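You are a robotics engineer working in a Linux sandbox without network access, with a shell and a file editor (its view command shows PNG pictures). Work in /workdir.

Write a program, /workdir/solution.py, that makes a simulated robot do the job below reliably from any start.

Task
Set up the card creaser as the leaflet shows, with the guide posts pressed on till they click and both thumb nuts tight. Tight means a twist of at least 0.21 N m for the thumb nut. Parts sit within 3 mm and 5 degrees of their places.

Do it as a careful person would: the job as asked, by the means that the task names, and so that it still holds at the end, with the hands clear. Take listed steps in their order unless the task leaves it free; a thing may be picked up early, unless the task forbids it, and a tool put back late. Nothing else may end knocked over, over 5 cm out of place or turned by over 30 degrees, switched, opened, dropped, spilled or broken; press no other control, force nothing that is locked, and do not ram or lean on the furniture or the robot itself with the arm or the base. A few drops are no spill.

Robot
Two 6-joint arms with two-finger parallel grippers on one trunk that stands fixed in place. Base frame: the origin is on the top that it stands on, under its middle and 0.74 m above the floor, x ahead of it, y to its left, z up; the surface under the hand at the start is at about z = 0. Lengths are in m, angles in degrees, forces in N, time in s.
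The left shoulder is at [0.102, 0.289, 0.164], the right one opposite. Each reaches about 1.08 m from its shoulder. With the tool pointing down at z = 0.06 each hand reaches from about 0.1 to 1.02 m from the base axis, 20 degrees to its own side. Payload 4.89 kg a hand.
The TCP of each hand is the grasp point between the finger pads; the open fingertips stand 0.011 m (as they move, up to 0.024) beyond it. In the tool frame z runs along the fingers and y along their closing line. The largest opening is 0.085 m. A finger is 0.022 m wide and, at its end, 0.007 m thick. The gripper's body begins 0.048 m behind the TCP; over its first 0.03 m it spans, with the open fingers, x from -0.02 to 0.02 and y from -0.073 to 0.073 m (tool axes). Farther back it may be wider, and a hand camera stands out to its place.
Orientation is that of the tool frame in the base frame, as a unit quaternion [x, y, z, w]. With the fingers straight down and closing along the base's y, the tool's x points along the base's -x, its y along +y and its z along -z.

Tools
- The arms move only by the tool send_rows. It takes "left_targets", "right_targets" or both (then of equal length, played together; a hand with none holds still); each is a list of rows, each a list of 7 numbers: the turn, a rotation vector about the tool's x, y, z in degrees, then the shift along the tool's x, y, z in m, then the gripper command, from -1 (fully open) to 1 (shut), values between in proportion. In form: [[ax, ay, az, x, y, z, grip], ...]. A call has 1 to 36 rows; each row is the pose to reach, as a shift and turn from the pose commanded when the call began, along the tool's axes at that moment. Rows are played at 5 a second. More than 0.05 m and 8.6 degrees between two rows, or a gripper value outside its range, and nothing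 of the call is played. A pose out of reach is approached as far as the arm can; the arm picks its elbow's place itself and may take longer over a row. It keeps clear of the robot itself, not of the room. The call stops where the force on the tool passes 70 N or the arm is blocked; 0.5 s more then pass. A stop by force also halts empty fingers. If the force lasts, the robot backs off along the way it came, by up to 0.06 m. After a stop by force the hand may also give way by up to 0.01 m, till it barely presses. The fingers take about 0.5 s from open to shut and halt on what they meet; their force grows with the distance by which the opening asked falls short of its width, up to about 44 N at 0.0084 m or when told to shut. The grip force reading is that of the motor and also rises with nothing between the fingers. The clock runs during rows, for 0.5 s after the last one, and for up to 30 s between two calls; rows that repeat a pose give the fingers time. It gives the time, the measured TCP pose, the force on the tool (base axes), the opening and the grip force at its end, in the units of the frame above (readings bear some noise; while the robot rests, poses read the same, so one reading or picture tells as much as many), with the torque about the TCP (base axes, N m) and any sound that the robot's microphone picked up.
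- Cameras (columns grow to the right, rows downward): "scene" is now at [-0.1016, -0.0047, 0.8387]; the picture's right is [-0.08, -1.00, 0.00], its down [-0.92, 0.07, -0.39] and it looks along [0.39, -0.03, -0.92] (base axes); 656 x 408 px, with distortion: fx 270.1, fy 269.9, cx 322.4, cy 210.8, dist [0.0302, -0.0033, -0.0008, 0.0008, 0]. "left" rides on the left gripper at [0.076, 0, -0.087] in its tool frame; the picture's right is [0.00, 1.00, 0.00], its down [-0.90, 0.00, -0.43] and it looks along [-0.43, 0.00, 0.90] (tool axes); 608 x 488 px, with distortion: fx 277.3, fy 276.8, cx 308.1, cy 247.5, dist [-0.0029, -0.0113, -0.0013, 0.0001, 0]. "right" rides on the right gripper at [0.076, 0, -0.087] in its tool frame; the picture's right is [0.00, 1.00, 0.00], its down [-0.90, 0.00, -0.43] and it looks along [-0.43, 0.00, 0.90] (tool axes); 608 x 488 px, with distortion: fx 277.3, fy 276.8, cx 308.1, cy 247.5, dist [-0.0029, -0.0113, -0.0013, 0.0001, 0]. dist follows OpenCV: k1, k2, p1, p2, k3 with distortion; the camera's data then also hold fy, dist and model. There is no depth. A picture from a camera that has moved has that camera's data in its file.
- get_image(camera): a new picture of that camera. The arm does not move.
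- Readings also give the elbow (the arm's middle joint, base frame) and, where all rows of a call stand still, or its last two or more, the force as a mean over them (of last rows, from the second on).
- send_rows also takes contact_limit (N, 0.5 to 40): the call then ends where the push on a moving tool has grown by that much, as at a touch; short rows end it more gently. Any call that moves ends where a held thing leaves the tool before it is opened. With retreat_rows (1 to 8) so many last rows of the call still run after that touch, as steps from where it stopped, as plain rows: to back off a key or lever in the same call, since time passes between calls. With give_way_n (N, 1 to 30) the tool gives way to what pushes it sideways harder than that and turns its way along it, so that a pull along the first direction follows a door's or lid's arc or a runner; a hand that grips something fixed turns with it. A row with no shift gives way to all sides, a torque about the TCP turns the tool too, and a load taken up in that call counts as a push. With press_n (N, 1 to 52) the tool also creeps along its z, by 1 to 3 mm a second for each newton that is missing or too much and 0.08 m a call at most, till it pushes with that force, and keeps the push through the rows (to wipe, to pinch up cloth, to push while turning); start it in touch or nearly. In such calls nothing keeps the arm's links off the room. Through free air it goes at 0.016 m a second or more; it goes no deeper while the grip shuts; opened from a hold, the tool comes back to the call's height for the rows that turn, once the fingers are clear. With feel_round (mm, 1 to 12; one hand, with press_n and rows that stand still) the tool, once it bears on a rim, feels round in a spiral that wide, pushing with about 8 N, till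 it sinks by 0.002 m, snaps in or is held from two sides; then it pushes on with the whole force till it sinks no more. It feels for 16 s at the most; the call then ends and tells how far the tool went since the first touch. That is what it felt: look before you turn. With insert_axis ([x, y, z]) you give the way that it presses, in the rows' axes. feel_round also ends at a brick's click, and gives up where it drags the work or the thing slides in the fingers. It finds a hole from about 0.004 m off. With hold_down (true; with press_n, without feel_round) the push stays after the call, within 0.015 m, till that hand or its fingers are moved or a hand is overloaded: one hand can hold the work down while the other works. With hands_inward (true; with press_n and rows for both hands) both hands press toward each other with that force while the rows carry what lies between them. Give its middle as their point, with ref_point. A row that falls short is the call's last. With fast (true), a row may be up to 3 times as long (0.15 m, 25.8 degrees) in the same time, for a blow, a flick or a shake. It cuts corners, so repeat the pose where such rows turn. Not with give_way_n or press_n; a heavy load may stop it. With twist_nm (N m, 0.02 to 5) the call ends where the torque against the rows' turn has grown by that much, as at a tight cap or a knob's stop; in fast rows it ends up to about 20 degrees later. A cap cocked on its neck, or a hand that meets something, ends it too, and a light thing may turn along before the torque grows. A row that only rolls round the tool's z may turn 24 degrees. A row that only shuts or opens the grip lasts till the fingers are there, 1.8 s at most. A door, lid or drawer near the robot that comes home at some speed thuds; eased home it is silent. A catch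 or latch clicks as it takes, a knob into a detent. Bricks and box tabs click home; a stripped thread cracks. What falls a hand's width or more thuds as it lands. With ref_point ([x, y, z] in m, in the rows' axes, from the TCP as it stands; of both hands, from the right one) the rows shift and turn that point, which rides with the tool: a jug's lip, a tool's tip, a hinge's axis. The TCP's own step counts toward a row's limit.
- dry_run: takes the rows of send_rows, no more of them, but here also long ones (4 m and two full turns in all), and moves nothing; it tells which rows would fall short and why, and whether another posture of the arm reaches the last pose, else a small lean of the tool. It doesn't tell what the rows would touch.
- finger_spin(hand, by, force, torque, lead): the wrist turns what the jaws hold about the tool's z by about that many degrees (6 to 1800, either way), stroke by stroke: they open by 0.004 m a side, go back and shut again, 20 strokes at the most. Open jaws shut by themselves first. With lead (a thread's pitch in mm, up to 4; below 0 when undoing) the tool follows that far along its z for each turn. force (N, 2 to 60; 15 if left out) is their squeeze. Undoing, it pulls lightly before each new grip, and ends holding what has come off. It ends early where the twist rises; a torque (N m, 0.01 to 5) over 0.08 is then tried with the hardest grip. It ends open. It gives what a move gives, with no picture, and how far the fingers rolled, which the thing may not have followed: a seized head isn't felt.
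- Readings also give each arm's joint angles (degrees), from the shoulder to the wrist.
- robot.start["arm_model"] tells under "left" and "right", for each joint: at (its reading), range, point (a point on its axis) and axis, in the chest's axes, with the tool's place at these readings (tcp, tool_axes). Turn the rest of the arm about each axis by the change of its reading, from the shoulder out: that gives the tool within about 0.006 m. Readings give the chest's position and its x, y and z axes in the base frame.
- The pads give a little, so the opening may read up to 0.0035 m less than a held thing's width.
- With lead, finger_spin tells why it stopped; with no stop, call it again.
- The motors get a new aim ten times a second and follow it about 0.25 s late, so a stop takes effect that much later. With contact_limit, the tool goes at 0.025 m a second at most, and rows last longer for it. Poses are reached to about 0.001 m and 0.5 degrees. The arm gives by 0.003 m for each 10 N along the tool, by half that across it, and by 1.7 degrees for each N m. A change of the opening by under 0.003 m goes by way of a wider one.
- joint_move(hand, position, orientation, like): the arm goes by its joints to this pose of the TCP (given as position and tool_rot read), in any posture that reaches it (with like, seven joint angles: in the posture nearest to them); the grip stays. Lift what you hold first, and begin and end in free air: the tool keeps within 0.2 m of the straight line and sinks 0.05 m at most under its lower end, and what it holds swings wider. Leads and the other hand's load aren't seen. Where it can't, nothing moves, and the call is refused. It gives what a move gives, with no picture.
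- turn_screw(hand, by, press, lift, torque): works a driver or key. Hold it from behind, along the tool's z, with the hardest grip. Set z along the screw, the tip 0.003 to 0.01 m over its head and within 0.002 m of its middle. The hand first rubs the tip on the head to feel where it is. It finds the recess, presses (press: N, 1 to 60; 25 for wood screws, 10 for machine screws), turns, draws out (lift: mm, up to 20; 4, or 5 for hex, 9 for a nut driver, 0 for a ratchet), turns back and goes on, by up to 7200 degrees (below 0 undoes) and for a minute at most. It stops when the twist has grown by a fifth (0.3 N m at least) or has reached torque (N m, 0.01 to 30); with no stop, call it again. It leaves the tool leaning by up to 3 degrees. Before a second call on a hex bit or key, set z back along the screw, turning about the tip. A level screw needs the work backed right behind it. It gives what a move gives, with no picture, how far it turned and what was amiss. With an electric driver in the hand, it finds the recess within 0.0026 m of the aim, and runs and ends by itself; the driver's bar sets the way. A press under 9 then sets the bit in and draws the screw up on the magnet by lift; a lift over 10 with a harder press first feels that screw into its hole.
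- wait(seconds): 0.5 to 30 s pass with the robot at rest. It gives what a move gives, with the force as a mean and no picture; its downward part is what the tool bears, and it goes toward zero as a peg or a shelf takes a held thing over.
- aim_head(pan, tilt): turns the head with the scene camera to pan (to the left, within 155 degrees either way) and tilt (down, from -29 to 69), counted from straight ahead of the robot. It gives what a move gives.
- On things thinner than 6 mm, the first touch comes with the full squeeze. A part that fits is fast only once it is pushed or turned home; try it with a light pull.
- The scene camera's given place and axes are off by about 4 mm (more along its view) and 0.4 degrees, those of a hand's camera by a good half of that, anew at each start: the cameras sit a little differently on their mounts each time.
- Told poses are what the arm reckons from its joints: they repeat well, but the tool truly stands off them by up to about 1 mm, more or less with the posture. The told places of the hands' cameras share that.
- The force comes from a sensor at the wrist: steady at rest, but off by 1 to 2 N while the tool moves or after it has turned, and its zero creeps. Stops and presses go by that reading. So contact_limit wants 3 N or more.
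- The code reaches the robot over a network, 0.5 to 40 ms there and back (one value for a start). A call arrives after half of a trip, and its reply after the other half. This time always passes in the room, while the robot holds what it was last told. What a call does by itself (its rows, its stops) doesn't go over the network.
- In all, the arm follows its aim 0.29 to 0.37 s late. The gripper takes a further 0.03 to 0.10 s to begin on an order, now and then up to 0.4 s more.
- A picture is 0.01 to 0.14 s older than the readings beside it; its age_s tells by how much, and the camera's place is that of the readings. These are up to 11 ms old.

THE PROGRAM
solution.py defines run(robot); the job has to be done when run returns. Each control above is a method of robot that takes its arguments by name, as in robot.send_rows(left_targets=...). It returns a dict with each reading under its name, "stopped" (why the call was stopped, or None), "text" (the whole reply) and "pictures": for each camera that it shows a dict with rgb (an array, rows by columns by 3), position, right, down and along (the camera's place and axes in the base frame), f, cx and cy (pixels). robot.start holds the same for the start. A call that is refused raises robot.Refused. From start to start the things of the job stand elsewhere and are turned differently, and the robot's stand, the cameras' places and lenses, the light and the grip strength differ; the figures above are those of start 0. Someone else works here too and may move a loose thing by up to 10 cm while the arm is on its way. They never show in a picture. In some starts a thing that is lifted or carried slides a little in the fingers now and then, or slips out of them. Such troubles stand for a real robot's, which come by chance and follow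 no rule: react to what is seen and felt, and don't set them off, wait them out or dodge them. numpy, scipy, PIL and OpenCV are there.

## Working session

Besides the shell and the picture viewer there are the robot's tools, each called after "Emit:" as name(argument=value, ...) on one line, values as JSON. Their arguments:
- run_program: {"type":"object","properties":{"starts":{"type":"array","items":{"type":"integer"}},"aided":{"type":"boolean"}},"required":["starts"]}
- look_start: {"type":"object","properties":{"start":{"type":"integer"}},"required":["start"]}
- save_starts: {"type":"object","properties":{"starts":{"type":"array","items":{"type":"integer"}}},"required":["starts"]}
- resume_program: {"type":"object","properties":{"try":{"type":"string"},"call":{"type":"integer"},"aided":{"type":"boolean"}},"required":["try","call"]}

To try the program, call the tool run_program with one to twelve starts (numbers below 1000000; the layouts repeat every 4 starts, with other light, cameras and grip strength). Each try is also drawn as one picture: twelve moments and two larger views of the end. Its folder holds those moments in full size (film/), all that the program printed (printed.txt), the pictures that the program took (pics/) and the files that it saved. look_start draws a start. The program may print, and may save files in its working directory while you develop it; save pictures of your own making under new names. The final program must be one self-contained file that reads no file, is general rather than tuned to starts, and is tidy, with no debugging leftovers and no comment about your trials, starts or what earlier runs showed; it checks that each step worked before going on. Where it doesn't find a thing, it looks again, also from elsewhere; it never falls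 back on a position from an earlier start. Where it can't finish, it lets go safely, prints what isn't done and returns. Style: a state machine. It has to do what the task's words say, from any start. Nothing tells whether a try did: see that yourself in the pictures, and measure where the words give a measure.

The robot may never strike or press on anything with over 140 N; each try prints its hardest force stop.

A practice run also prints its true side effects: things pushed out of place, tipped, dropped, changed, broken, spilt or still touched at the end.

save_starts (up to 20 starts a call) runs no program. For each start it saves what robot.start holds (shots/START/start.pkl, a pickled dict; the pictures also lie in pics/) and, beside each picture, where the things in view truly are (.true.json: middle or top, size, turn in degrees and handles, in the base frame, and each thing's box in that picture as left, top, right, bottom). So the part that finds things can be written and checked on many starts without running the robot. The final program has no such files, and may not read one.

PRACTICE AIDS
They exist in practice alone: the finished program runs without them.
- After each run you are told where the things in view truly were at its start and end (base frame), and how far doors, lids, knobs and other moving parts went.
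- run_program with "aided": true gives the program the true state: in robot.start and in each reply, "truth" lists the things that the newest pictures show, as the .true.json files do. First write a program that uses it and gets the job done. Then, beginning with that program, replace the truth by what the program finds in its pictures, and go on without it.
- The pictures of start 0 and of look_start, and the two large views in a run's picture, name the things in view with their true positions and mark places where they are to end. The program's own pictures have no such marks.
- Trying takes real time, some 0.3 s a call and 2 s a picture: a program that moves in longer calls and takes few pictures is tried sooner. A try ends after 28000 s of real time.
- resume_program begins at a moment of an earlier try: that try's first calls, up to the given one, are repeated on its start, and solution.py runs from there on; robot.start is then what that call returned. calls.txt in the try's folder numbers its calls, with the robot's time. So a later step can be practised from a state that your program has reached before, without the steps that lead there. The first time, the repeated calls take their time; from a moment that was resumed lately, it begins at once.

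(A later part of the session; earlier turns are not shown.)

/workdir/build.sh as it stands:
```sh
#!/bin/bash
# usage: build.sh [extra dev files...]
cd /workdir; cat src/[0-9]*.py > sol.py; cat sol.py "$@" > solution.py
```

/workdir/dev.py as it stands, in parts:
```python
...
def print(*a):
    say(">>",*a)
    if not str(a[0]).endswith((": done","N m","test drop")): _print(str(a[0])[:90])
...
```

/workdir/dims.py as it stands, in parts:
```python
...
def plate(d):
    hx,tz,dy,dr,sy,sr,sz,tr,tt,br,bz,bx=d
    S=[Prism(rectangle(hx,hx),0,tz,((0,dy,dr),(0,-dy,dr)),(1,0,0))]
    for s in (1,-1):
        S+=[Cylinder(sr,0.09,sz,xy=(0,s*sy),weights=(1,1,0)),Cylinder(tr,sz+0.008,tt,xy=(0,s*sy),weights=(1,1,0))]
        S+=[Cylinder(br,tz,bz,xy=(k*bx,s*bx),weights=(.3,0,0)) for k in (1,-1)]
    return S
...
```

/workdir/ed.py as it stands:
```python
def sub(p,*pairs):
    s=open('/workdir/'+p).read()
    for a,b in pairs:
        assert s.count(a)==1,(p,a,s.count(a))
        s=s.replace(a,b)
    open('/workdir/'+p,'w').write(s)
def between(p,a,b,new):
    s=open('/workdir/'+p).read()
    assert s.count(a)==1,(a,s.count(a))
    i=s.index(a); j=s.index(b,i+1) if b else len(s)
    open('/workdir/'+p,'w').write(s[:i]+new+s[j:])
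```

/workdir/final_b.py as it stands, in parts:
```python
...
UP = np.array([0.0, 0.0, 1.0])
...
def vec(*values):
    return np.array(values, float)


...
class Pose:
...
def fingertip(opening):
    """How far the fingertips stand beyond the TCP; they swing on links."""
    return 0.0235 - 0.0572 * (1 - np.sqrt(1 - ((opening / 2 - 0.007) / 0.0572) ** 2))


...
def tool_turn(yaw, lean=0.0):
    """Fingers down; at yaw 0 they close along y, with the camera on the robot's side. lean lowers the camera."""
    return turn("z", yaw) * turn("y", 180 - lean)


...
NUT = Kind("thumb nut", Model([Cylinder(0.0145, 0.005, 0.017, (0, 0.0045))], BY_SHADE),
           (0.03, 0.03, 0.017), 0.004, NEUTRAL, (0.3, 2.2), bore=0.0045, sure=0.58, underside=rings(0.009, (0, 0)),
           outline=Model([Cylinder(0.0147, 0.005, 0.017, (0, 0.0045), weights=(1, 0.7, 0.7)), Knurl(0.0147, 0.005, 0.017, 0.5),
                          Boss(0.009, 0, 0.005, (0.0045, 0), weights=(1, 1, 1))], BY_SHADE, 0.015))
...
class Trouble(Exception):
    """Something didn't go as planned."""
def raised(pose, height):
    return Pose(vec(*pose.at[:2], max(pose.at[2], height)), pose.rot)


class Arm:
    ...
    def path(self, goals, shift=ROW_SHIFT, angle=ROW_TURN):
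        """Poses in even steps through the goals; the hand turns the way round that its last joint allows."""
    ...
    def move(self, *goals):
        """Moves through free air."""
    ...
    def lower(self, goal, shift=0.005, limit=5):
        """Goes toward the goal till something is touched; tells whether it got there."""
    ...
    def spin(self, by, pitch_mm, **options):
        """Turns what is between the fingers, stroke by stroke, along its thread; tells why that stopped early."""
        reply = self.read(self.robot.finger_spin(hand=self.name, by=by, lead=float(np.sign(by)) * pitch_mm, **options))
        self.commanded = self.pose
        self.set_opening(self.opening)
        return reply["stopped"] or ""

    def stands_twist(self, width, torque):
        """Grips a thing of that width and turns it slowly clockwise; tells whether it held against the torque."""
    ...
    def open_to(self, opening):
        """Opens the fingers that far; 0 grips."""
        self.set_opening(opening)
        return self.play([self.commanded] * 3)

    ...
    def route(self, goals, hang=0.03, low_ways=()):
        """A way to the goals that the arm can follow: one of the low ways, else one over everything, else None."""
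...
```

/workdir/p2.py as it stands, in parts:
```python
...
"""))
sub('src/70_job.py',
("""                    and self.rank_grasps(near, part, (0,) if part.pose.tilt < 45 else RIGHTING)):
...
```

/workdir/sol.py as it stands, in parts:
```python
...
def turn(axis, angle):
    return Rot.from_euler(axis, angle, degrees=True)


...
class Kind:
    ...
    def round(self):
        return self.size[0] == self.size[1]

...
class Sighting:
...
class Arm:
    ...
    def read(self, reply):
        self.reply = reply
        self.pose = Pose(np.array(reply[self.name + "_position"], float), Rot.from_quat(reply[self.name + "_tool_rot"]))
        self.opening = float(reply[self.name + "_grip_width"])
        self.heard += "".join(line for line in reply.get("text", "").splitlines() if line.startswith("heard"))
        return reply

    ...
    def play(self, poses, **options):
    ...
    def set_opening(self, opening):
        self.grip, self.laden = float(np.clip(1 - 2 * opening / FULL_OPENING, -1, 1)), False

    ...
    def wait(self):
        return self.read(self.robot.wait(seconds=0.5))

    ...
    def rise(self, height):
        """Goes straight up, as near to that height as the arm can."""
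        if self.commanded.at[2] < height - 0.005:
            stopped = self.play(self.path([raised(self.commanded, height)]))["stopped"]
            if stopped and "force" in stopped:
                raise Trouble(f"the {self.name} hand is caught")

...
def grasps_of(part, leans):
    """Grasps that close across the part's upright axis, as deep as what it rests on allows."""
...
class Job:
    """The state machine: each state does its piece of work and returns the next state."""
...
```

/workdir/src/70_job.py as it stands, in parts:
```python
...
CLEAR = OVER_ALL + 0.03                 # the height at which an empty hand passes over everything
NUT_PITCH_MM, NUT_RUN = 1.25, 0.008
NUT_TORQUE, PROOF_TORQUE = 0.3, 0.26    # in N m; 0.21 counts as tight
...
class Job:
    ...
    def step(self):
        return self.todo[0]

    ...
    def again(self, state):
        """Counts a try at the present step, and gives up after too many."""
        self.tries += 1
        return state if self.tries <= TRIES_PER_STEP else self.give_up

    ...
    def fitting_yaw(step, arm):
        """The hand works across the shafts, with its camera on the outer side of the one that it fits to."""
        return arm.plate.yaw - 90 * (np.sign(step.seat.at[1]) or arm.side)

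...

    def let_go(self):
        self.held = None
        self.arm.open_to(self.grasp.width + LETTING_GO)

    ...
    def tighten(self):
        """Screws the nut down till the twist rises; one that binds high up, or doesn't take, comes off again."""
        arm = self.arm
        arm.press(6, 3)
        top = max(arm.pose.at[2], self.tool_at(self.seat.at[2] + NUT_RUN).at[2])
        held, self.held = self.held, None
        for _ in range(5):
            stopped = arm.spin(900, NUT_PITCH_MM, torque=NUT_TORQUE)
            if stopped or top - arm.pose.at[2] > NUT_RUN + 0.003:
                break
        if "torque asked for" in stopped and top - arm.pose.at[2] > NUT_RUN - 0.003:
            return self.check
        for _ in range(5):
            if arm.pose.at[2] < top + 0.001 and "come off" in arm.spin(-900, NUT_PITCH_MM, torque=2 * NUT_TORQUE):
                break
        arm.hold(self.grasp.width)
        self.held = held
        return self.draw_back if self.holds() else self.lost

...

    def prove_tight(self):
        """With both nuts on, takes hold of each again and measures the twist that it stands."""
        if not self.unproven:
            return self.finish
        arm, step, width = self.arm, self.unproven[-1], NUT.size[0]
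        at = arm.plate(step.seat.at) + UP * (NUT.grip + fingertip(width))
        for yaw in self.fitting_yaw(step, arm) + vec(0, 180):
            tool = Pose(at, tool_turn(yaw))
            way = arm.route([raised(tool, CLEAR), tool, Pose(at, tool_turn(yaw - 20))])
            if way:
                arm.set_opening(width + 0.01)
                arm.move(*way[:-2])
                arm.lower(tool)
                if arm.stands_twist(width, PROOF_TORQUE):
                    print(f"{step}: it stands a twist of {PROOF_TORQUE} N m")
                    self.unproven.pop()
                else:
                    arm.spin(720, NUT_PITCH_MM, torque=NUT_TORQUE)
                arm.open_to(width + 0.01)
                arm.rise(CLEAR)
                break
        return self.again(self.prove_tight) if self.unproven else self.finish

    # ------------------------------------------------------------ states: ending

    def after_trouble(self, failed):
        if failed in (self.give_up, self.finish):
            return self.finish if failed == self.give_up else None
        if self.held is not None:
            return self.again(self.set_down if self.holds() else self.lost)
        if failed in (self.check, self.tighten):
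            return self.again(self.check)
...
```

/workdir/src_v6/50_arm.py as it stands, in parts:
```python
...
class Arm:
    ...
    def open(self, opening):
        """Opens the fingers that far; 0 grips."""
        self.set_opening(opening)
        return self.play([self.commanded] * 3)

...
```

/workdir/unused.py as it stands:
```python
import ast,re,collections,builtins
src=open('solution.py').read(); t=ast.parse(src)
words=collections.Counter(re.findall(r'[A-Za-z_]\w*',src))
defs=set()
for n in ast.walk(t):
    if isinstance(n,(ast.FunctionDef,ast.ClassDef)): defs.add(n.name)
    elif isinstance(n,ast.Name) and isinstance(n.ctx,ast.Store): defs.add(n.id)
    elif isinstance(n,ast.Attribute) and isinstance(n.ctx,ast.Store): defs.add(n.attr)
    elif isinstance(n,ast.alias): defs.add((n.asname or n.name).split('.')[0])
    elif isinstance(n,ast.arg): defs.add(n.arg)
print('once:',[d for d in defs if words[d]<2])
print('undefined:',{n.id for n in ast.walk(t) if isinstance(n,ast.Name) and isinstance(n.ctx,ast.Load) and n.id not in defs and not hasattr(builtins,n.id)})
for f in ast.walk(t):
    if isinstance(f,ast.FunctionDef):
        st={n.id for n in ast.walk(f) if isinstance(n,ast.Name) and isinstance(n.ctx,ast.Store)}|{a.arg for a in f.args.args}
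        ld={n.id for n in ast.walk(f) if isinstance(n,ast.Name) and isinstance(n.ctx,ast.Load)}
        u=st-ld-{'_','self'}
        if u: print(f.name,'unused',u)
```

View /workdir/v/verify.png

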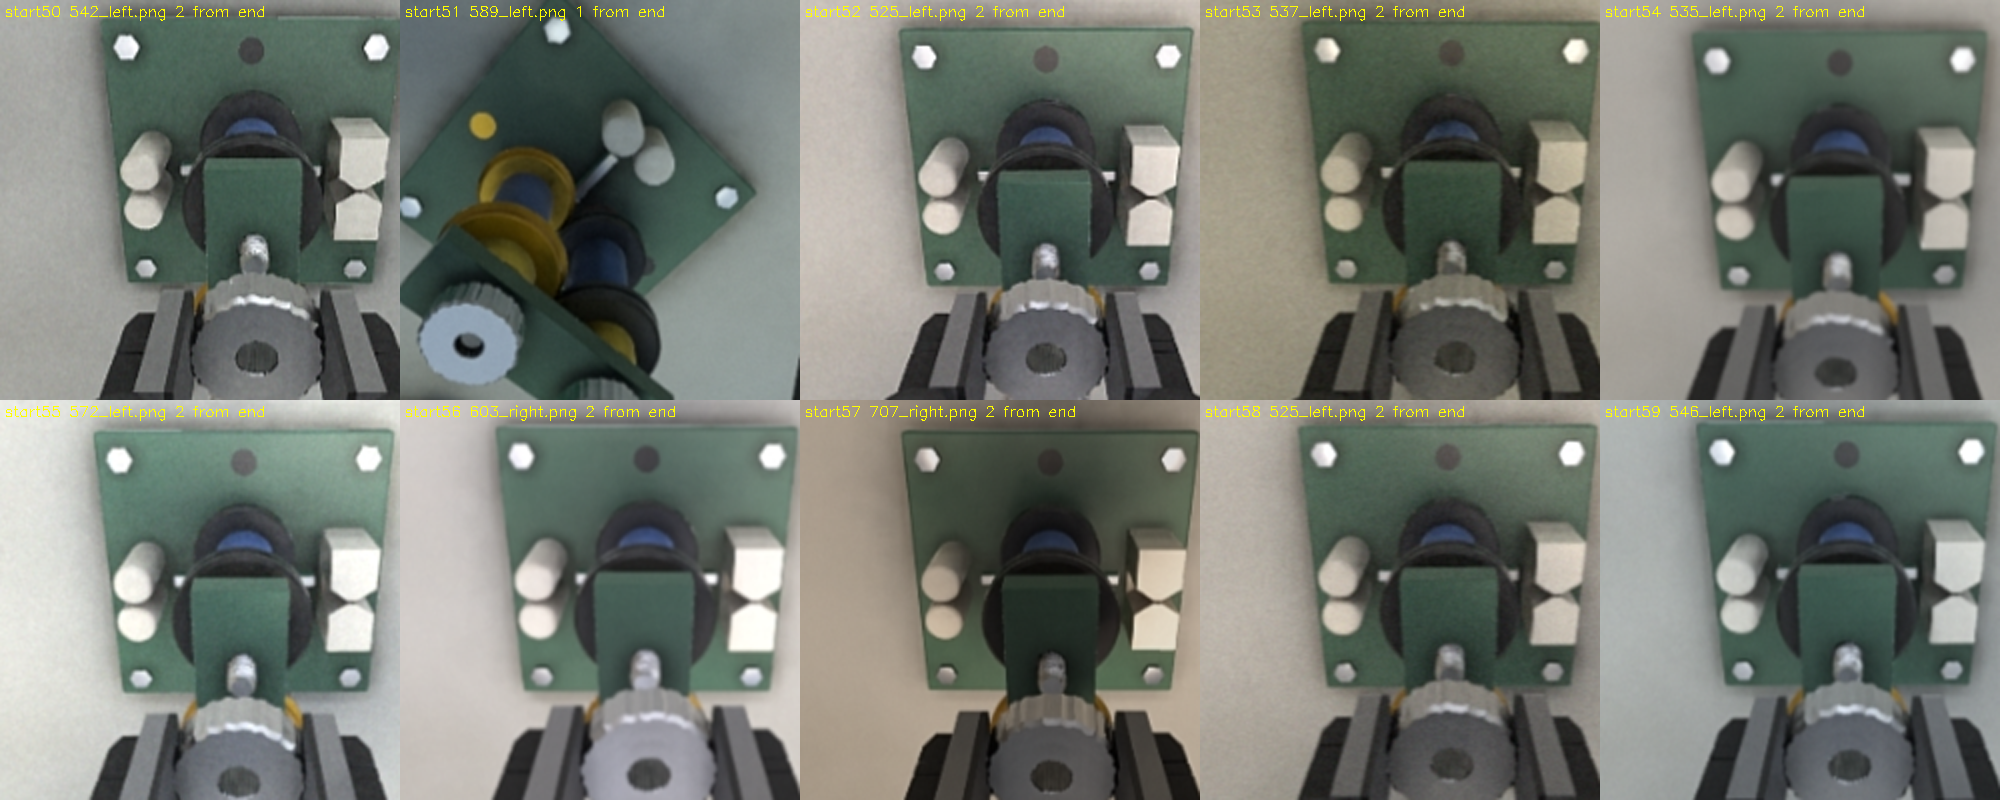

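```bash
cd /workdir; awk '{t=$2; if (NR>1 && t-p>14) print $0, "  dt", t-p; p=t}' runs/029_start51/calls.txt | head -40; echo; tail -75 runs/029_start51/calls.txt | awk '{printf "%s:%s:%s ", $1,$2,$4}'; echo; ls runs/029_start51/pics/*.png | tail -12; echo; awk '{t=$2; if (NR>1 && t-p>14) print $0, "  dt", t-p; p=t}' runs/029_start59/calls.txt | head -20
```

```text
19 36.3 s dry_run   dt 15.6
41 79.4 s dry_run   dt 15.3
466 762.2 s finger_spin   dt 61.6
467 824.7 s finger_spin   dt 62.5
468 884.3 s finger_spin   dt 59.6
499 987.0 s finger_spin   dt 53
500 1049.9 s finger_spin   dt 62.9
501 1119.0 s finger_spin   dt 69.1
502 1187.5 s finger_spin   dt 68.5
503 1249.8 s finger_spin   dt 62.3
504 1308.3 s finger_spin   dt 58.5
505 1379.7 s finger_spin   dt 71.4
506 1442.7 s finger_spin   dt 63
507 1506.4 s finger_spin   dt 63.7
508 1578.6 s finger_spin   dt 72.2
522 1653.1 s finger_spin   dt 53.3
523 1716.0 s finger_spin   dt 62.9
524 1792.3 s finger_spin   dt 76.3

475:891.0:send_rows 476:897.1:send_rows 477:902.9:send_rows 478:902.9:dry_run 479:907.4:send_rows 480:908.4:wait 481:909.3:send_rows 482:910.3:wait 483:910.3:get_image 484:910.4:dry_run 485:911.3:send_rows 486:915.5:send_rows 487:916.5:wait 488:916.6:get_image 489:918.1:send_rows 490:918.2:dry_run 491:926.1:send_rows 492:927.1:wait 493:927.1:get_image 494:928.1:send_rows 495:929.5:send_rows 496:931.3:send_rows 497:932.7:send_rows 498:934.0:send_rows 499:987.0:finger_spin 500:1049.9:finger_spin 501:1119.0:finger_spin 502:1187.5:finger_spin 503:1249.8:finger_spin 504:1308.3:finger_spin 505:1379.7:finger_spin 506:1442.7:finger_spin 507:1506.4:finger_spin 508:1578.6:finger_spin 509:1580.1:send_rows 510:1582.0:send_rows 511:1582.8:send_rows 512:1583.1:dry_run 513:1590.9:send_rows 514:1592.0:send_rows 515:1593.0:wait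 516:1593.0:get_image 517:1594.0:send_rows 518:1595.5:send_rows 519:1597.4:send_rows 520:1598.5:send_rows 521:1599.8:send_rows 522:1653.1:finger_spin 523:1716.0:finger_spin 524:1792.3:finger_spin 525:1804.0:finger_spin 526:1804.9:send_rows 527:1804.9:dry_run 528:1806.8:send_rows 529:1807.8:wait 530:1807.8:get_image 531:1807.9:dry_run 532:1815.0:send_rows 533:1817.5:send_rows 534:1818.5:wait 535:1819.9:send_rows 536:1825.2:send_rows 537:1826.7:send_rows 538:1827.6:send_rows 539:1827.6:dry_run 540:1832.5:send_rows 541:1834.9:send_rows 542:1835.9:wait 543:1837.4:send_rows 544:1841.4:send_rows 545:1842.8:send_rows 546:1843.7:send_rows 547:1843.7:dry_run 548:1847.8:send_rows 549:1853.9:send_rows 
runs/029_start51/pics/457_right.png
runs/029_start51/pics/462_right.png
runs/029_start51/pics/473_right.png
runs/029_start51/pics/492_right.png
runs/029_start51/pics/497_right.png
runs/029_start51/pics/505_right.png
runs/029_start51/pics/521_right.png
runs/029_start51/pics/531_left.png
runs/029_start51/pics/536_left.png
runs/029_start51/pics/541_left.png
runs/029_start51/pics/573_left.png
runs/029_start51/pics/589_left.png

19 37.1 s dry_run   dt 15.8
41 81.2 s dry_run   dt 16.1
317 522.3 s send_rows   dt 19.5
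471 809.8 s finger_spin   dt 61.9
472 872.8 s finger_spin   dt 63
473 917.9 s finger_spin   dt 45.1
503 1020.8 s finger_spin   dt 53.5
504 1083.5 s finger_spin   dt 62.7
505 1146.6 s finger_spin   dt 63.1
```

```bash
cd /workdir; python3 - <<'EOF'
from PIL import Image
import numpy as np
ims=[np.array(Image.open(f'runs/029_start51/pics/{n}.png').convert('RGB')) for n in ('536_left','541_left','573_left')]
Image.fromarray(np.hstack(ims)).save('v/n51.png')
EOF
cat > solution.py <<'EOF'
def run(robot):
    r = robot.start
    print(r["left_position"], r["left_grip_width"], r.get("left_ft_force"))
    for by in [900] * 5 + [-900] * 5:
        r = robot.finger_spin(hand="left", by=by, lead=1.25 if by > 0 else -1.25, torque=0.3 if by > 0 else 0.6)
        print(by, r["time_s"], r["left_position"], r["left_grip_width"], r["stopped"], [l[:200] for l in r["text"].splitlines() if "roll" in l or l.startswith("heard")],
              [(t["name"], t.get("middle"), t.get("turn")) for t in r.get("truth", []) if "nut" in t["name"]])
EOF
```

```text
(no output)
```

View /workdir/v/n51.png

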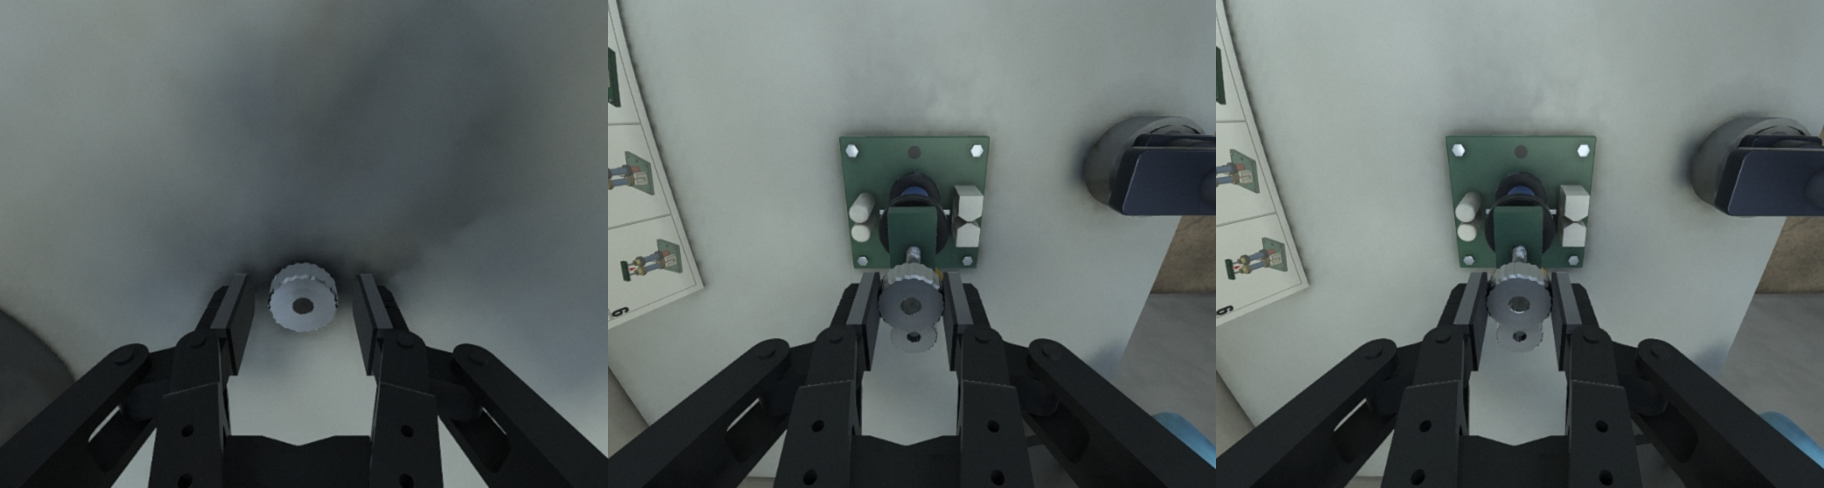

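Emit:
resume_program(try="029_start51", call=498)

```text
start 51: the program ran to its end; ended at 1508 s after 10 calls; force stops 0; side effects: none; picture: runs/030_start51/film.png
truly, at the start (base frame, m): red spacer middle [0.127, 0.088, 0.019], turned -67.0 degrees; ridged wheel middle [0.084, 0.188, 0.007], turned -62.0 degrees; blue spacer middle [0.353, 0.39, 0.034], turned -88.0 degrees; ridged wheel middle [0.2, 0.272, 0.007], turned -118.0 degrees; yellow spacer middle [0.27, 0.175, 0.009], turned -79.0 degrees; red spacer middle [0.116, -0.048, 0.019], turned -86.0 degrees; grooved wheel middle [0.173, -0.208, 0.007], turned -108.0 degrees; blue spacer middle [0.399, -0.277, 0.034], turned -122.0 degrees; grooved wheel middle [0.267, -0.179, 0.007], turned -61.0 degrees; yellow spacer middle [0.283, -0.1, 0.009], turned -75.0 degrees; card guide middle [0.356, 0.156, 0.023], turned -70.0 degrees; bridge bar middle [0.424, -0.034, 0.006], turned -119.0 degrees; guide post middle [0.421, 0.246, 0.024], turned -121.0 degrees; thumb nut middle [0.171, 0.345, 0.009], turned -102.0 degrees; guide post middle [0.35, -0.218, 0.024], turned -93.0 degrees; thumb nut middle [0.106, -0.203, 0.009], turned -104.0 degrees
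truly, at the end (base frame, m): red spacer middle [0.245, 0.075, 0.033], turned 14.0 degrees; ridged wheel middle [0.245, 0.075, 0.14], turned -168.0 degrees; blue spacer middle [0.245, 0.075, 0.099], turned -88.0 degrees; ridged wheel middle [0.245, 0.075, 0.058], turned 88.0 degrees; yellow spacer middle [0.245, 0.075, 0.156], turned -78.0 degrees; red spacer middle [0.245, 0.025, 0.032], turned -103.0 degrees; grooved wheel middle [0.245, 0.024, 0.058], turned 10.0 degrees; blue spacer middle [0.245, 0.025, 0.099], turned -122.0 degrees; grooved wheel middle [0.245, 0.025, 0.14], turned -61.0 degrees; yellow spacer middle [0.245, 0.025, 0.156], turned -75.0 degrees; card guide middle [0.189, 0.049, 0.037], turned -90.0 degrees; bridge bar middle [0.245, 0.05, 0.172], turned -90.0 degrees; guide post middle [0.301, 0.06, 0.038], turned -109.0 degrees; thumb nut middle [0.245, 0.075, 0.186], turned 2.0 degrees; guide post middle [0.301, 0.039, 0.038], turned -104.0 degrees; thumb nut middle [0.245, 0.025, 0.194], turned 4.0 degrees
[0.2448, 0.0241, 0.2116] 0.0289 [-0.6, 0.1, 4.1]
900 987.0 [0.2448, 0.0242, 0.2081] 0.0445 None ['fingers rolled: 900.0'] []
900 1049.9 [0.2444, 0.0247, 0.205] 0.0445 None ['fingers rolled: 900.0'] []
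900 1087.8 [0.2443, 0.0248, 0.2036] 0.0445 the twist at the wrist rose to the torque asked for ['fingers rolled: 405.0'] []
900 1126.5 [0.2453, 0.0243, 0.2022] 0.0445 the twist at the wrist rose to the torque asked for ['fingers rolled: 301.0'] []
900 1186.5 [0.2449, 0.0244, 0.2019] 0.0439 None ['fingers rolled: 720.0'] []
-900 1253.3 [0.2444, 0.0246, 0.2043] 0.0452 None ['fingers rolled: -850.0'] []
-900 1318.0 [0.245, 0.0235, 0.2062] 0.0663 None ['fingers rolled: -614.0'] []
-900 1380.4 [0.2451, 0.0244, 0.2083] 0.0445 None ['fingers rolled: -720.0'] []
-900 1442.3 [0.2447, 0.0243, 0.2159] 0.0289 it has come off its thread and is still held ['fingers rolled: -720.0'] []
-900 1507.7 [0.2448, 0.0246, 0.2181] 0.0435 None ['fingers rolled: -720.0'] []
```

```bash
cd /workdir; cat > solution.py <<'EOF'
def run(robot):
    r = robot.start
    print(r["time_s"], r["left_position"], r["left_grip_width"], r["stopped"], r.get("left_ft_force"), r.get("left_ft_torque"))
    print([l[:300] for l in r["text"].splitlines() if "roll" in l or l.startswith("heard") or "stop" in l])
    robot.wait(seconds=0.5)
EOF
```

```text
(no output)
```

Emit:
resume_program(try="029_start51", call=503)

```text
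start 51: the program ran to its end; ended at 1251 s after 1 calls; force stops 0; side effects: none; picture: runs/031_start51/film.png
truly, at the start (base frame, m): red spacer middle [0.127, 0.088, 0.019], turned -67.0 degrees; ridged wheel middle [0.084, 0.188, 0.007], turned -62.0 degrees; blue spacer middle [0.353, 0.39, 0.034], turned -88.0 degrees; ridged wheel middle [0.2, 0.272, 0.007], turned -118.0 degrees; yellow spacer middle [0.27, 0.175, 0.009], turned -79.0 degrees; red spacer middle [0.116, -0.048, 0.019], turned -86.0 degrees; grooved wheel middle [0.173, -0.208, 0.007], turned -108.0 degrees; blue spacer middle [0.399, -0.277, 0.034], turned -122.0 degrees; grooved wheel middle [0.267, -0.179, 0.007], turned -61.0 degrees; yellow spacer middle [0.283, -0.1, 0.009], turned -75.0 degrees; card guide middle [0.356, 0.156, 0.023], turned -70.0 degrees; bridge bar middle [0.424, -0.034, 0.006], turned -119.0 degrees; guide post middle [0.421, 0.246, 0.024], turned -121.0 degrees; thumb nut middle [0.171, 0.345, 0.009], turned -102.0 degrees; guide post middle [0.35, -0.218, 0.024], turned -93.0 degrees; thumb nut middle [0.106, -0.203, 0.009], turned -104.0 degrees
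truly, at the end (base frame, m): red spacer middle [0.245, 0.075, 0.033], turned 14.0 degrees; ridged wheel middle [0.245, 0.075, 0.14], turned -168.0 degrees; blue spacer middle [0.245, 0.075, 0.099], turned -88.0 degrees; ridged wheel middle [0.245, 0.075, 0.058], turned 88.0 degrees; yellow spacer middle [0.245, 0.075, 0.156], turned -78.0 degrees; red spacer middle [0.245, 0.025, 0.032], turned -103.0 degrees; grooved wheel middle [0.245, 0.024, 0.058], turned 10.0 degrees; blue spacer middle [0.245, 0.025, 0.099], turned -122.0 degrees; grooved wheel middle [0.245, 0.025, 0.14], turned -61.0 degrees; yellow spacer middle [0.245, 0.025, 0.156], turned -75.0 degrees; card guide middle [0.189, 0.049, 0.037], turned -90.0 degrees; bridge bar middle [0.245, 0.05, 0.172], turned -90.0 degrees; guide post middle [0.301, 0.06, 0.038], turned -109.0 degrees; thumb nut middle [0.245, 0.075, 0.186], turned 2.0 degrees; guide post middle [0.301, 0.039, 0.038], turned -104.0 degrees; thumb nut middle [0.245, 0.025, 0.186], turned -8.0 degrees
1249.8 [0.2438, 0.0241, 0.2021] 0.0445 None [3.9, -3.6, 0.9] [0.73, 0.48, 0.17]
['fingers rolled: 721.0']
```

```bash
cd /workdir; cp solution.py probe.py; cp final_b.py solution.py; ls runs | tail -3
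```

```text
029_start59
030_start51
031_start51
```

```bash
cd /workdir; cmp solution.py final_b.py && echo restored; cp -r src src_v7; cat > /tmp/e.py <<'EOF'
import sys; sys.path.insert(0,'/workdir')
from ed import *
sub('src/70_job.py',
('''    def let_go(self):
''','''    def is_tight(self, step):
        """Takes hold of the nut in that seat and measures whether it stands the twist; the fingers stay round it, open."""
        arm, width = self.arm, NUT.size[0]
        at = arm.plate(step.seat.at) + UP * (NUT.grip + fingertip(width))
        for yaw in self.fitting_yaw(step, arm) + vec(0, 180):
            tool = Pose(at, tool_turn(yaw))
            way = arm.route([raised(tool, CLEAR), tool, Pose(at, tool_turn(yaw - 20))])
            if way:
                arm.open_to(width + 0.01)
                arm.move(*way[:-2])
                arm.lower(tool)
                tight = arm.stands_twist(width, PROOF_TORQUE)
                arm.open_to(width + 0.01)
                return tight
        raise Trouble(f"the {arm.name} hand can't get at the {step}")

    def let_go(self):
'''),
('''        """Screws the nut down till the twist rises; one that binds high up, or doesn't take, comes off again."""''',
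 '''        """Screws the nut down till it is tight; one that binds high up, or doesn't take, comes off again."""'''),
('''            if stopped or top - arm.pose.at[2] > NUT_RUN + 0.003:
                break
        if "torque asked for" in stopped and top - arm.pose.at[2] > NUT_RUN - 0.003:
            return self.check
''','''            sunk = top - arm.pose.at[2]
            if "torque asked for" in stopped and sunk > NUT_RUN - 0.003 or sunk > NUT_RUN - 0.0005 and self.is_tight(self.step):
                return self.check
            if stopped:
                break
'''))
between('src/70_job.py','    def prove_tight(self):','    # ------------------------------------------------------------ states: ending','''    def prove_tight(self):
        """With both nuts on, measures the twist that each stands, and turns it on if need be."""
        if not self.unproven:
            return self.finish
        if self.is_tight(self.unproven[-1]):
            print(f"{self.unproven.pop()}: it stands a twist of {PROOF_TORQUE} N m")
        else:
            self.arm.spin(720, NUT_PITCH_MM, torque=NUT_TORQUE)
        return self.again(self.prove_tight) if self.unproven else self.finish

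''')
EOF
python3 /tmp/e.py; diff src_v7/70_job.py src/70_job.py; cat ed.py; cat hook_res.py | head -50
```

```text
restored
213a214,229
>     def is_tight(self, step):
>         """Takes hold of the nut in that seat and measures whether it stands the twist; the fingers stay round it, open."""
>         arm, width = self.arm, NUT.size[0]
>         at = arm.plate(step.seat.at) + UP * (NUT.grip + fingertip(width))
>         for yaw in self.fitting_yaw(step, arm) + vec(0, 180):
>             tool = Pose(at, tool_turn(yaw))
>             way = arm.route([raised(tool, CLEAR), tool, Pose(at, tool_turn(yaw - 20))])
>             if way:
>                 arm.open_to(width + 0.01)
>                 arm.move(*way[:-2])
>                 arm.lower(tool)
>                 tight = arm.stands_twist(width, PROOF_TORQUE)
>                 arm.open_to(width + 0.01)
>                 return tight
>         raise Trouble(f"the {arm.name} hand can't get at the {step}")
> 
517c533
<         """Screws the nut down till the twist rises; one that binds high up, or doesn't take, comes off again."""
---
>         """Screws the nut down till it is tight; one that binds high up, or doesn't take, comes off again."""
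524c540,543
<             if stopped or top - arm.pose.at[2] > NUT_RUN + 0.003:
---
>             sunk = top - arm.pose.at[2]
>             if "torque asked for" in stopped and sunk > NUT_RUN - 0.003 or sunk > NUT_RUN - 0.0005 and self.is_tight(self.step):
>                 return self.check
>             if stopped:
526,527d544
<         if "torque asked for" in stopped and top - arm.pose.at[2] > NUT_RUN - 0.003:
<             return self.check
556c573
<         """With both nuts on, takes hold of each again and measures the twist that it stands."""
---
>         """With both nuts on, measures the twist that each stands, and turns it on if need be."""
559,575c576,579
<         arm, step, width = self.arm, self.unproven[-1], NUT.size[0]
<         at = arm.plate(step.seat.at) + UP * (NUT.grip + fingertip(width))
<         for yaw in self.fitting_yaw(step, arm) + vec(0, 180):
<             tool = Pose(at, tool_turn(yaw))
<             way = arm.route([raised(tool, CLEAR), tool, Pose(at, tool_turn(yaw - 20))])
<             if way:
<                 arm.set_opening(width + 0.01)
<                 arm.move(*way[:-2])
<                 arm.lower(tool)
<                 if arm.stands_twist(width, PROOF_TORQUE):
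<                     print(f"{step}: it stands a twist of {PROOF_TORQUE} N m")
<                     self.unproven.pop()
<                 else:
<                     arm.spin(720, NUT_PITCH_MM, torque=NUT_TORQUE)
<                 arm.open_to(width + 0.01)
<                 arm.rise(CLEAR)
<                 break
---
>         if self.is_tight(self.unproven[-1]):
>             print(f"{self.unproven.pop()}: it stands a twist of {PROOF_TORQUE} N m")
>         else:
>             self.arm.spin(720, NUT_PITCH_MM, torque=NUT_TORQUE)
def sub(p,*pairs):
    s=open('/workdir/'+p).read()
    for a,b in pairs:
        assert s.count(a)==1,(p,a,s.count(a))
        s=s.replace(a,b)
    open('/workdir/'+p,'w').write(s)
def between(p,a,b,new):
    s=open('/workdir/'+p).read()
    assert s.count(a)==1,(a,s.count(a))
    i=s.index(a); j=s.index(b,i+1) if b else len(s)
    open('/workdir/'+p,'w').write(s[:i]+new+s[j:])


def HOOK(j):
    R,L=j.arms; R.plate,R.mount,L.plate,L.mount=Pose(vec(*[0.24420006618832393, 0.05025888170391254, 0.0]),Rot.from_quat([0.0, 0.0, 0.0010869705628373813, 0.9999994092473233])),Pose(vec(*[0.07171570604822015, 0.00024271660231733685, -0.08408160451728065]),Rot.from_quat([-0.15658176067315643, -0.15624877825119546, 0.6896685222229351, 0.6895112769014994])),Pose(vec(*[0.24460249027512873, 0.05070269069114619, 0.0]),Rot.from_quat([0.0, 0.0, -0.0013374882045932568, 0.9999991055622514])),Pose(vec(*[0.07580539634375352, -0.0007901921806083289, -0.08852670796850187]),Rot.from_quat([-0.15925760846723305, -0.1576641274565959, 0.6893502979806835, 0.6888941890686775]))
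    j.arm=j.arms[0]; j.other(j.arm).station='parked'; j.table.done,j.todo=j.todo[:13],j.todo[13:]
    j.table.fallen.add(j.step.kind); j.part=Sighting(j.step.kind,Pose(vec(0.1,0.22,0)),0.0); j.locate_plate=j.search_near
```

```bash
cd /workdir; cat > /tmp/e.py <<'EOF'
import sys; sys.path.insert(0,'/workdir')
from ed import *
sub('src/70_job.py',
('''            sunk = top - arm.pose.at[2]
            if "torque asked for" in stopped and sunk > NUT_RUN - 0.003 or sunk > NUT_RUN - 0.0005 and self.is_tight(self.step):
''','''            to_go = NUT_RUN - (top - arm.pose.at[2])
            if ("torque asked for" in stopped and to_go < 0.003) or (to_go < 0.0005 and self.is_tight(self.step)):
'''),
('''            self.arm.spin(720, NUT_PITCH_MM, torque=NUT_TORQUE)
        return''','''            self.arm.spin(720, NUT_PITCH_MM, torque=NUT_TORQUE)
        self.arm.rise(CLEAR)
        return'''))
EOF
python3 /tmp/e.py; cat > hook_nut.py <<'EOF'


def run(robot):
    j = Job(robot); R, L = j.arms
    R.plate = L.plate = Pose(vec(0.2448, 0.0498, 0)); j.arm = L; R.station = "parked"
    L.set_opening(0.025); L.laden = True
    j.table.done, j.todo = j.todo[:15], j.todo[15:]
    j.part = Sighting(NUT, Pose(vec(0.17, 0.345, 0)), 1.0)
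    j.grasp = next(grasps_of(j.part, (0,))); j.held = j.grasp.held
    j.seat = Pose(L.plate(j.step.seat.at), turn("z", 90))
    spin, twist = L.spin, L.stands_twist
    def quiet_spin(by, pitch, **o):
        s = spin(by, pitch, **o); print("spin", by, L.reply["time_s"], L.pose.at.round(4), round(L.yaw), repr(s)); return ""
    def told_twist(*a):
        r = twist(*a); print("twist", r, L.reply["time_s"], L.pose.at.round(4), L.reply["stopped"], L.reply["left_ft_torque"]); return r
    L.spin, L.stands_twist = quiet_spin, told_twist
    j.locate_plate = j.tighten
    j.run()
EOF
./build.sh hook_nut.py; python3 -c "import ast;ast.parse(open('solution.py').read())"; awk 'length>130' sol.py | wc -l
```

```text
0
```

Emit:
resume_program(try="029_start51", call=498)

```text
start 51: the program ran to its end; ended at 1814 s after 108 calls; force stops 0; side effects: none; picture: runs/032_start51/film.png
truly, at the start (base frame, m): red spacer middle [0.127, 0.088, 0.019], turned -67.0 degrees; ridged wheel middle [0.084, 0.188, 0.007], turned -62.0 degrees; blue spacer middle [0.353, 0.39, 0.034], turned -88.0 degrees; ridged wheel middle [0.2, 0.272, 0.007], turned -118.0 degrees; yellow spacer middle [0.27, 0.175, 0.009], turned -79.0 degrees; red spacer middle [0.116, -0.048, 0.019], turned -86.0 degrees; grooved wheel middle [0.173, -0.208, 0.007], turned -108.0 degrees; blue spacer middle [0.399, -0.277, 0.034], turned -122.0 degrees; grooved wheel middle [0.267, -0.179, 0.007], turned -61.0 degrees; yellow spacer middle [0.283, -0.1, 0.009], turned -75.0 degrees; card guide middle [0.356, 0.156, 0.023], turned -70.0 degrees; bridge bar middle [0.424, -0.034, 0.006], turned -119.0 degrees; guide post middle [0.421, 0.246, 0.024], turned -121.0 degrees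; thumb nut middle [0.171, 0.345, 0.009], turned -102.0 degrees; guide post middle [0.35, -0.218, 0.024], turned -93.0 degrees; thumb nut middle [0.106, -0.203, 0.009], turned -104.0 degrees
truly, at the end (base frame, m): ridged wheel middle [0.245, 0.075, 0.14], turned -168.0 degrees; blue spacer middle [0.245, 0.075, 0.099], turned -88.0 degrees; ridged wheel middle [0.245, 0.075, 0.058], turned 88.0 degrees; yellow spacer middle [0.245, 0.075, 0.156], turned -78.0 degrees; grooved wheel middle [0.245, 0.024, 0.058], turned 10.0 degrees; blue spacer middle [0.245, 0.025, 0.099], turned -122.0 degrees; grooved wheel middle [0.245, 0.025, 0.14], turned -61.0 degrees; yellow spacer middle [0.245, 0.025, 0.156], turned -75.0 degrees; card guide middle [0.189, 0.049, 0.037], turned -90.0 degrees; bridge bar middle [0.245, 0.05, 0.172], turned -90.0 degrees; guide post middle [0.301, 0.06, 0.038], turned -109.0 degrees; thumb nut middle [0.245, 0.075, 0.186], turned 1.0 degrees; guide post middle [0.301, 0.039, 0.038], turned -104.0 degrees; thumb nut middle [0.245, 0.025, 0.186], turned 91.0 degrees
spin 900 988.6 [0.2446 0.0238 0.2086] -90 ''
spin 900 1052.4 [0.2449 0.0243 0.2053] -90 ''
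spin 900 1124.5 [0.2441 0.0242 0.2023] 40 'the twist at the wrist rose to the torque asked for'
twist False 1138.7 [0.2449 0.0244 0.2039] None [-0.03, -0.01, 0.24]
spin 900 1152.0 [0.2449 0.0244 0.204 ] 68 'the twist at the wrist rose to the torque asked for'
twist False 1165.3 [0.2447 0.0242 0.2039] None [-0.02, -0.01, 0.22]
spin 900 1229.7 [0.2449 0.0248 0.2028] -79 ''
twist False 1247.1 [0.2446 0.0243 0.2037] None [-0.03, 0.12, 0.14]
spin -900 1320.1 [0.2449 0.0244 0.2057] -18 ''
spin -900 1388.1 [0.2449 0.0246 0.2091] 101 ''
spin -900 1450.9 [0.245  0.0247 0.2113] 101 ''
spin -900 1514.5 [0.2448 0.025  0.2138] 101 ''
thumb nut on the black side: it didn't go on
thumb nut on the black side: done
thumb nut on the black side: it stands a twist of 0.26 N m
thumb nut on the amber side: it stands a twist of 0.26 N m
the card creaser is set up
```

```bash
cd /workdir; ./build.sh; python3 unused.py; cp solution.py final_c.py
```

```text
once: ['__str__', '__mul__', '__call__']
undefined: {'trouble'}
```

```bash
cd /workdir; for d in runs/029_start5*; do echo -n "$d: "; tail -22 $d/calls.txt | awk '{if (NR>1) printf "%s%.1f ", substr($4,1,1), $2-p; p=$2}'; echo; done
cat > hook_tw.py <<'EOF'


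def run(robot):
    j = Job(robot); R, L = j.arms
    L.plate = Pose(vec(0.2448, 0.0498, 0)); step = j.todo[-1]
    def nut():
        r = robot.get_image(camera="left")
        return [(np.round(t.get("middle", t.get("centre")), 4).tolist(), {k: v for k, v in t.items() if "turn" in k or "yaw" in k}) for t in r.get("truth", []) if "nut" in t["name"] and t.get("middle", t.get("centre"))[1] < 0.05]
    def tell(tag):
        r = L.wait(); print(tag, L.pose.at.round(4), round(L.yaw, 1), "w", r["left_grip_width"], "g", r["left_grip_force"], "F", r["left_ft_force"], "T", r["left_ft_torque"], nut())
    at = L.plate(step.seat.at) + UP * (NUT.grip + fingertip(0.03))
    L.set_opening(0.04)
    tool = Pose(at, tool_turn(-90))
    L.move(raised(L.commanded, CLEAR), raised(tool, CLEAR)); L.lower(tool); tell("open")
    L.open_to(0); tell("shut")
    for k in range(1, 11):
        L.play(L.path([Pose(at, tool_turn(-90 - 4 * k))], angle=1), twist_nm=0.5); tell(f"turn {4*k} {L.reply['stopped']}")
    L.open_to(0.04); tell("open")
EOF
./build.sh hook_tw.py
```

```text
runs/029_start50: w1.1 g0.0 d0.0 s5.3 s2.4 w1.0 s1.5 s1.0 s1.4 s0.8 d0.0 s5.3 s2.4 w1.0 s1.4 s1.1 s1.4 s0.8 d0.1 s3.4 s6.0 
runs/029_start51: w1.0 g0.0 d0.1 s7.1 s2.5 w1.0 s1.4 s5.3 s1.5 s0.9 d0.0 s4.9 s2.4 w1.0 s1.5 s4.0 s1.4 s0.9 d0.0 s4.1 s6.1 
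runs/029_start52: w1.0 g0.0 d0.1 s5.1 s2.5 w1.0 s1.6 s1.0 s1.5 s0.9 d0.1 s5.3 s2.5 w1.0 s1.5 s3.9 s1.5 s0.9 d0.1 s4.1 s6.1 
runs/029_start53: w1.0 g0.0 d0.0 s4.9 s2.5 w1.0 s1.5 s2.2 s1.4 s0.9 d0.0 s5.5 s2.5 w1.0 s1.5 s4.6 s1.5 s0.9 d0.0 s4.1 s6.1 
runs/029_start54: s1.5 s0.9 d0.0 s1.5 s2.5 w1.0 s1.5 s1.1 s1.5 s0.8 d0.1 s5.5 s2.4 w1.1 s1.4 s3.7 s1.5 s0.9 d0.0 s4.0 s6.1 
runs/029_start55: s0.8 d0.0 s5.2 s2.4 w1.0 s1.3 s5.8 f23.0 s1.4 s0.7 d0.1 s3.3 s2.4 w1.0 s1.4 s1.1 s1.4 s0.8 d0.0 s3.4 s6.0 
runs/029_start56: s1.5 w1.0 g0.1 d0.0 s2.3 s2.4 w1.1 s1.4 s0.9 s1.5 s0.9 d0.0 s5.2 s2.5 w1.0 s1.5 s3.8 s1.5 s0.9 d0.0 s3.3 
runs/029_start57: s1.1 w1.0 g0.0 d0.1 s1.7 s2.4 w1.1 s1.4 s2.9 s1.5 s0.9 d0.0 s5.3 s2.4 w1.0 s1.5 s2.1 s1.5 s0.8 d0.1 s3.0 
runs/029_start58: w1.0 g0.0 d0.1 s4.4 s2.4 w1.0 s1.5 s1.0 s1.4 s0.8 d0.1 s5.2 s2.4 w1.0 s1.5 s0.9 s1.4 s0.8 d0.0 s3.5 s6.0 
runs/029_start59: w1.0 g0.1 d0.0 s1.3 s2.5 w1.0 s1.5 s1.0 s1.5 s0.8 d0.1 s5.4 s2.5 w1.1 s1.4 s1.1 s1.5 s0.9 d0.0 s3.5 s6.1 
```

Emit:
resume_program(try="029_start51", call=503, aided=true)

```text
start 51: the program ran to its end; ended at 1291 s after 40 calls; force stops 0; side effects: none; picture: runs/033_start51/film.png
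truly, at the start (base frame, m): red spacer middle [0.127, 0.088, 0.019], turned -67.0 degrees; ridged wheel middle [0.084, 0.188, 0.007], turned -62.0 degrees; blue spacer middle [0.353, 0.39, 0.034], turned -88.0 degrees; ridged wheel middle [0.2, 0.272, 0.007], turned -118.0 degrees; yellow spacer middle [0.27, 0.175, 0.009], turned -79.0 degrees; red spacer middle [0.116, -0.048, 0.019], turned -86.0 degrees; grooved wheel middle [0.173, -0.208, 0.007], turned -108.0 degrees; blue spacer middle [0.399, -0.277, 0.034], turned -122.0 degrees; grooved wheel middle [0.267, -0.179, 0.007], turned -61.0 degrees; yellow spacer middle [0.283, -0.1, 0.009], turned -75.0 degrees; card guide middle [0.356, 0.156, 0.023], turned -70.0 degrees; bridge bar middle [0.424, -0.034, 0.006], turned -119.0 degrees; guide post middle [0.421, 0.246, 0.024], turned -121.0 degrees; thumb nut middle [0.171, 0.345, 0.009], turned -102.0 degrees; guide post middle [0.35, -0.218, 0.024], turned -93.0 degrees; thumb nut middle [0.106, -0.203, 0.009], turned -104.0 degrees
truly, at the end (base frame, m): red spacer middle [0.245, 0.075, 0.033], turned 14.0 degrees; ridged wheel middle [0.245, 0.075, 0.14], turned -168.0 degrees; blue spacer middle [0.245, 0.075, 0.099], turned -88.0 degrees; ridged wheel middle [0.245, 0.075, 0.058], turned 88.0 degrees; yellow spacer middle [0.245, 0.075, 0.156], turned -78.0 degrees; red spacer middle [0.245, 0.025, 0.032], turned -103.0 degrees; grooved wheel middle [0.245, 0.024, 0.058], turned 10.0 degrees; blue spacer middle [0.245, 0.025, 0.099], turned -122.0 degrees; grooved wheel middle [0.245, 0.025, 0.14], turned -61.0 degrees; yellow spacer middle [0.245, 0.025, 0.156], turned -75.0 degrees; card guide middle [0.189, 0.049, 0.037], turned -90.0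 degrees; bridge bar middle [0.245, 0.05, 0.172], turned -90.0 degrees; guide post middle [0.301, 0.06, 0.038], turned -109.0 degrees; thumb nut middle [0.245, 0.075, 0.186], turned 2.0 degrees; guide post middle [0.301, 0.039, 0.038], turned -104.0 degrees; thumb nut middle [0.245, 0.025, 0.186], turned -9.0 degrees
open [0.2445 0.0245 0.204 ] -89.8 w 0.0405 g 0.1 F [0.2, 0.2, 1.7] T [-0.01, 0.03, 0.01] [([0.245, 0.025, 0.186], {'yaw': -8.0})]
shut [0.2448 0.0245 0.2043] -89.8 w 0.0296 g 21.1 F [1.4, -0.6, 2.6] T [0.09, -0.1, 0.03] [([0.245, 0.025, 0.186], {'yaw': -8.0})]
turn 4 None [0.2448 0.0246 0.204 ] -93.7 w 0.0296 g 20.7 F [-1.1, 1.5, 0.6] T [-0.12, -0.11, 0.12] [([0.245, 0.025, 0.186], {'yaw': -8.0})]
turn 8 None [0.2448 0.0246 0.2039] -97.9 w 0.0299 g 20.5 F [1.2, -0.3, -0.7] T [0.02, 0.26, 0.07] [([0.245, 0.025, 0.186], {'yaw': -8.0})]
turn 12 None [0.2448 0.0246 0.2039] -101.8 w 0.0296 g 20.7 F [-0.7, 0.1, 0.2] T [0.01, -0.21, 0.02] [([0.245, 0.025, 0.186], {'yaw': -8.0})]
turn 16 None [0.2448 0.0246 0.2038] -106.3 w 0.0296 g 20.9 F [-0.2, 0.6, 0.9] T [-0.07, 0.03, 0.01] [([0.245, 0.025, 0.186], {'yaw': -8.0})]
turn 20 None [0.2447 0.0243 0.2038] -110.1 w 0.0292 g 21.6 F [0.1, 0.2, 0.9] T [0.07, 0.23, -0.03] [([0.245, 0.025, 0.186], {'yaw': -8.0})]
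turn 24 None [0.2448 0.0245 0.2038] -113.7 w 0.0289 g 21.0 F [-0.4, 0.5, 0.5] T [-0.04, -0.06, 0.14] [([0.245, 0.025, 0.186], {'yaw': -8.0})]
turn 28 None [0.2447 0.0243 0.2037] -117.8 w 0.0292 g 21.0 F [-0.9, 0.2, 0.4] T [0.09, 0.0, 0.13] [([0.245, 0.025, 0.186], {'yaw': -8.0})]
turn 32 None [0.2447 0.0243 0.2036] -122.0 w 0.0296 g 20.5 F [0.0, -0.6, 0.0] T [-0.01, -0.12, 0.17] [([0.245, 0.025, 0.186], {'yaw': -8.0})]
turn 36 None [0.2447 0.0244 0.2035] -126.0 w 0.0299 g 20.7 F [0.2, 0.6, -0.5] T [-0.19, -0.08, 0.11] [([0.245, 0.025, 0.186], {'yaw': -9.0})]
turn 40 None [0.2446 0.0244 0.2036] -130.3 w 0.0299 g 20.7 F [1.3, -0.2, 0.8] T [0.14, 0.22, 0.02] [([0.245, 0.025, 0.186], {'yaw': -9.0})]
open [0.2447 0.0242 0.204 ] -130.3 w 0.0401 g 0.0 F [0.7, -0.4, -0.1] T [0.04, 0.1, 0.0] [([0.245, 0.025, 0.186], {'yaw': -9.0})]
```

```bash
cd /workdir; cp final_b.py solution.py
```

```text
(no output)
```

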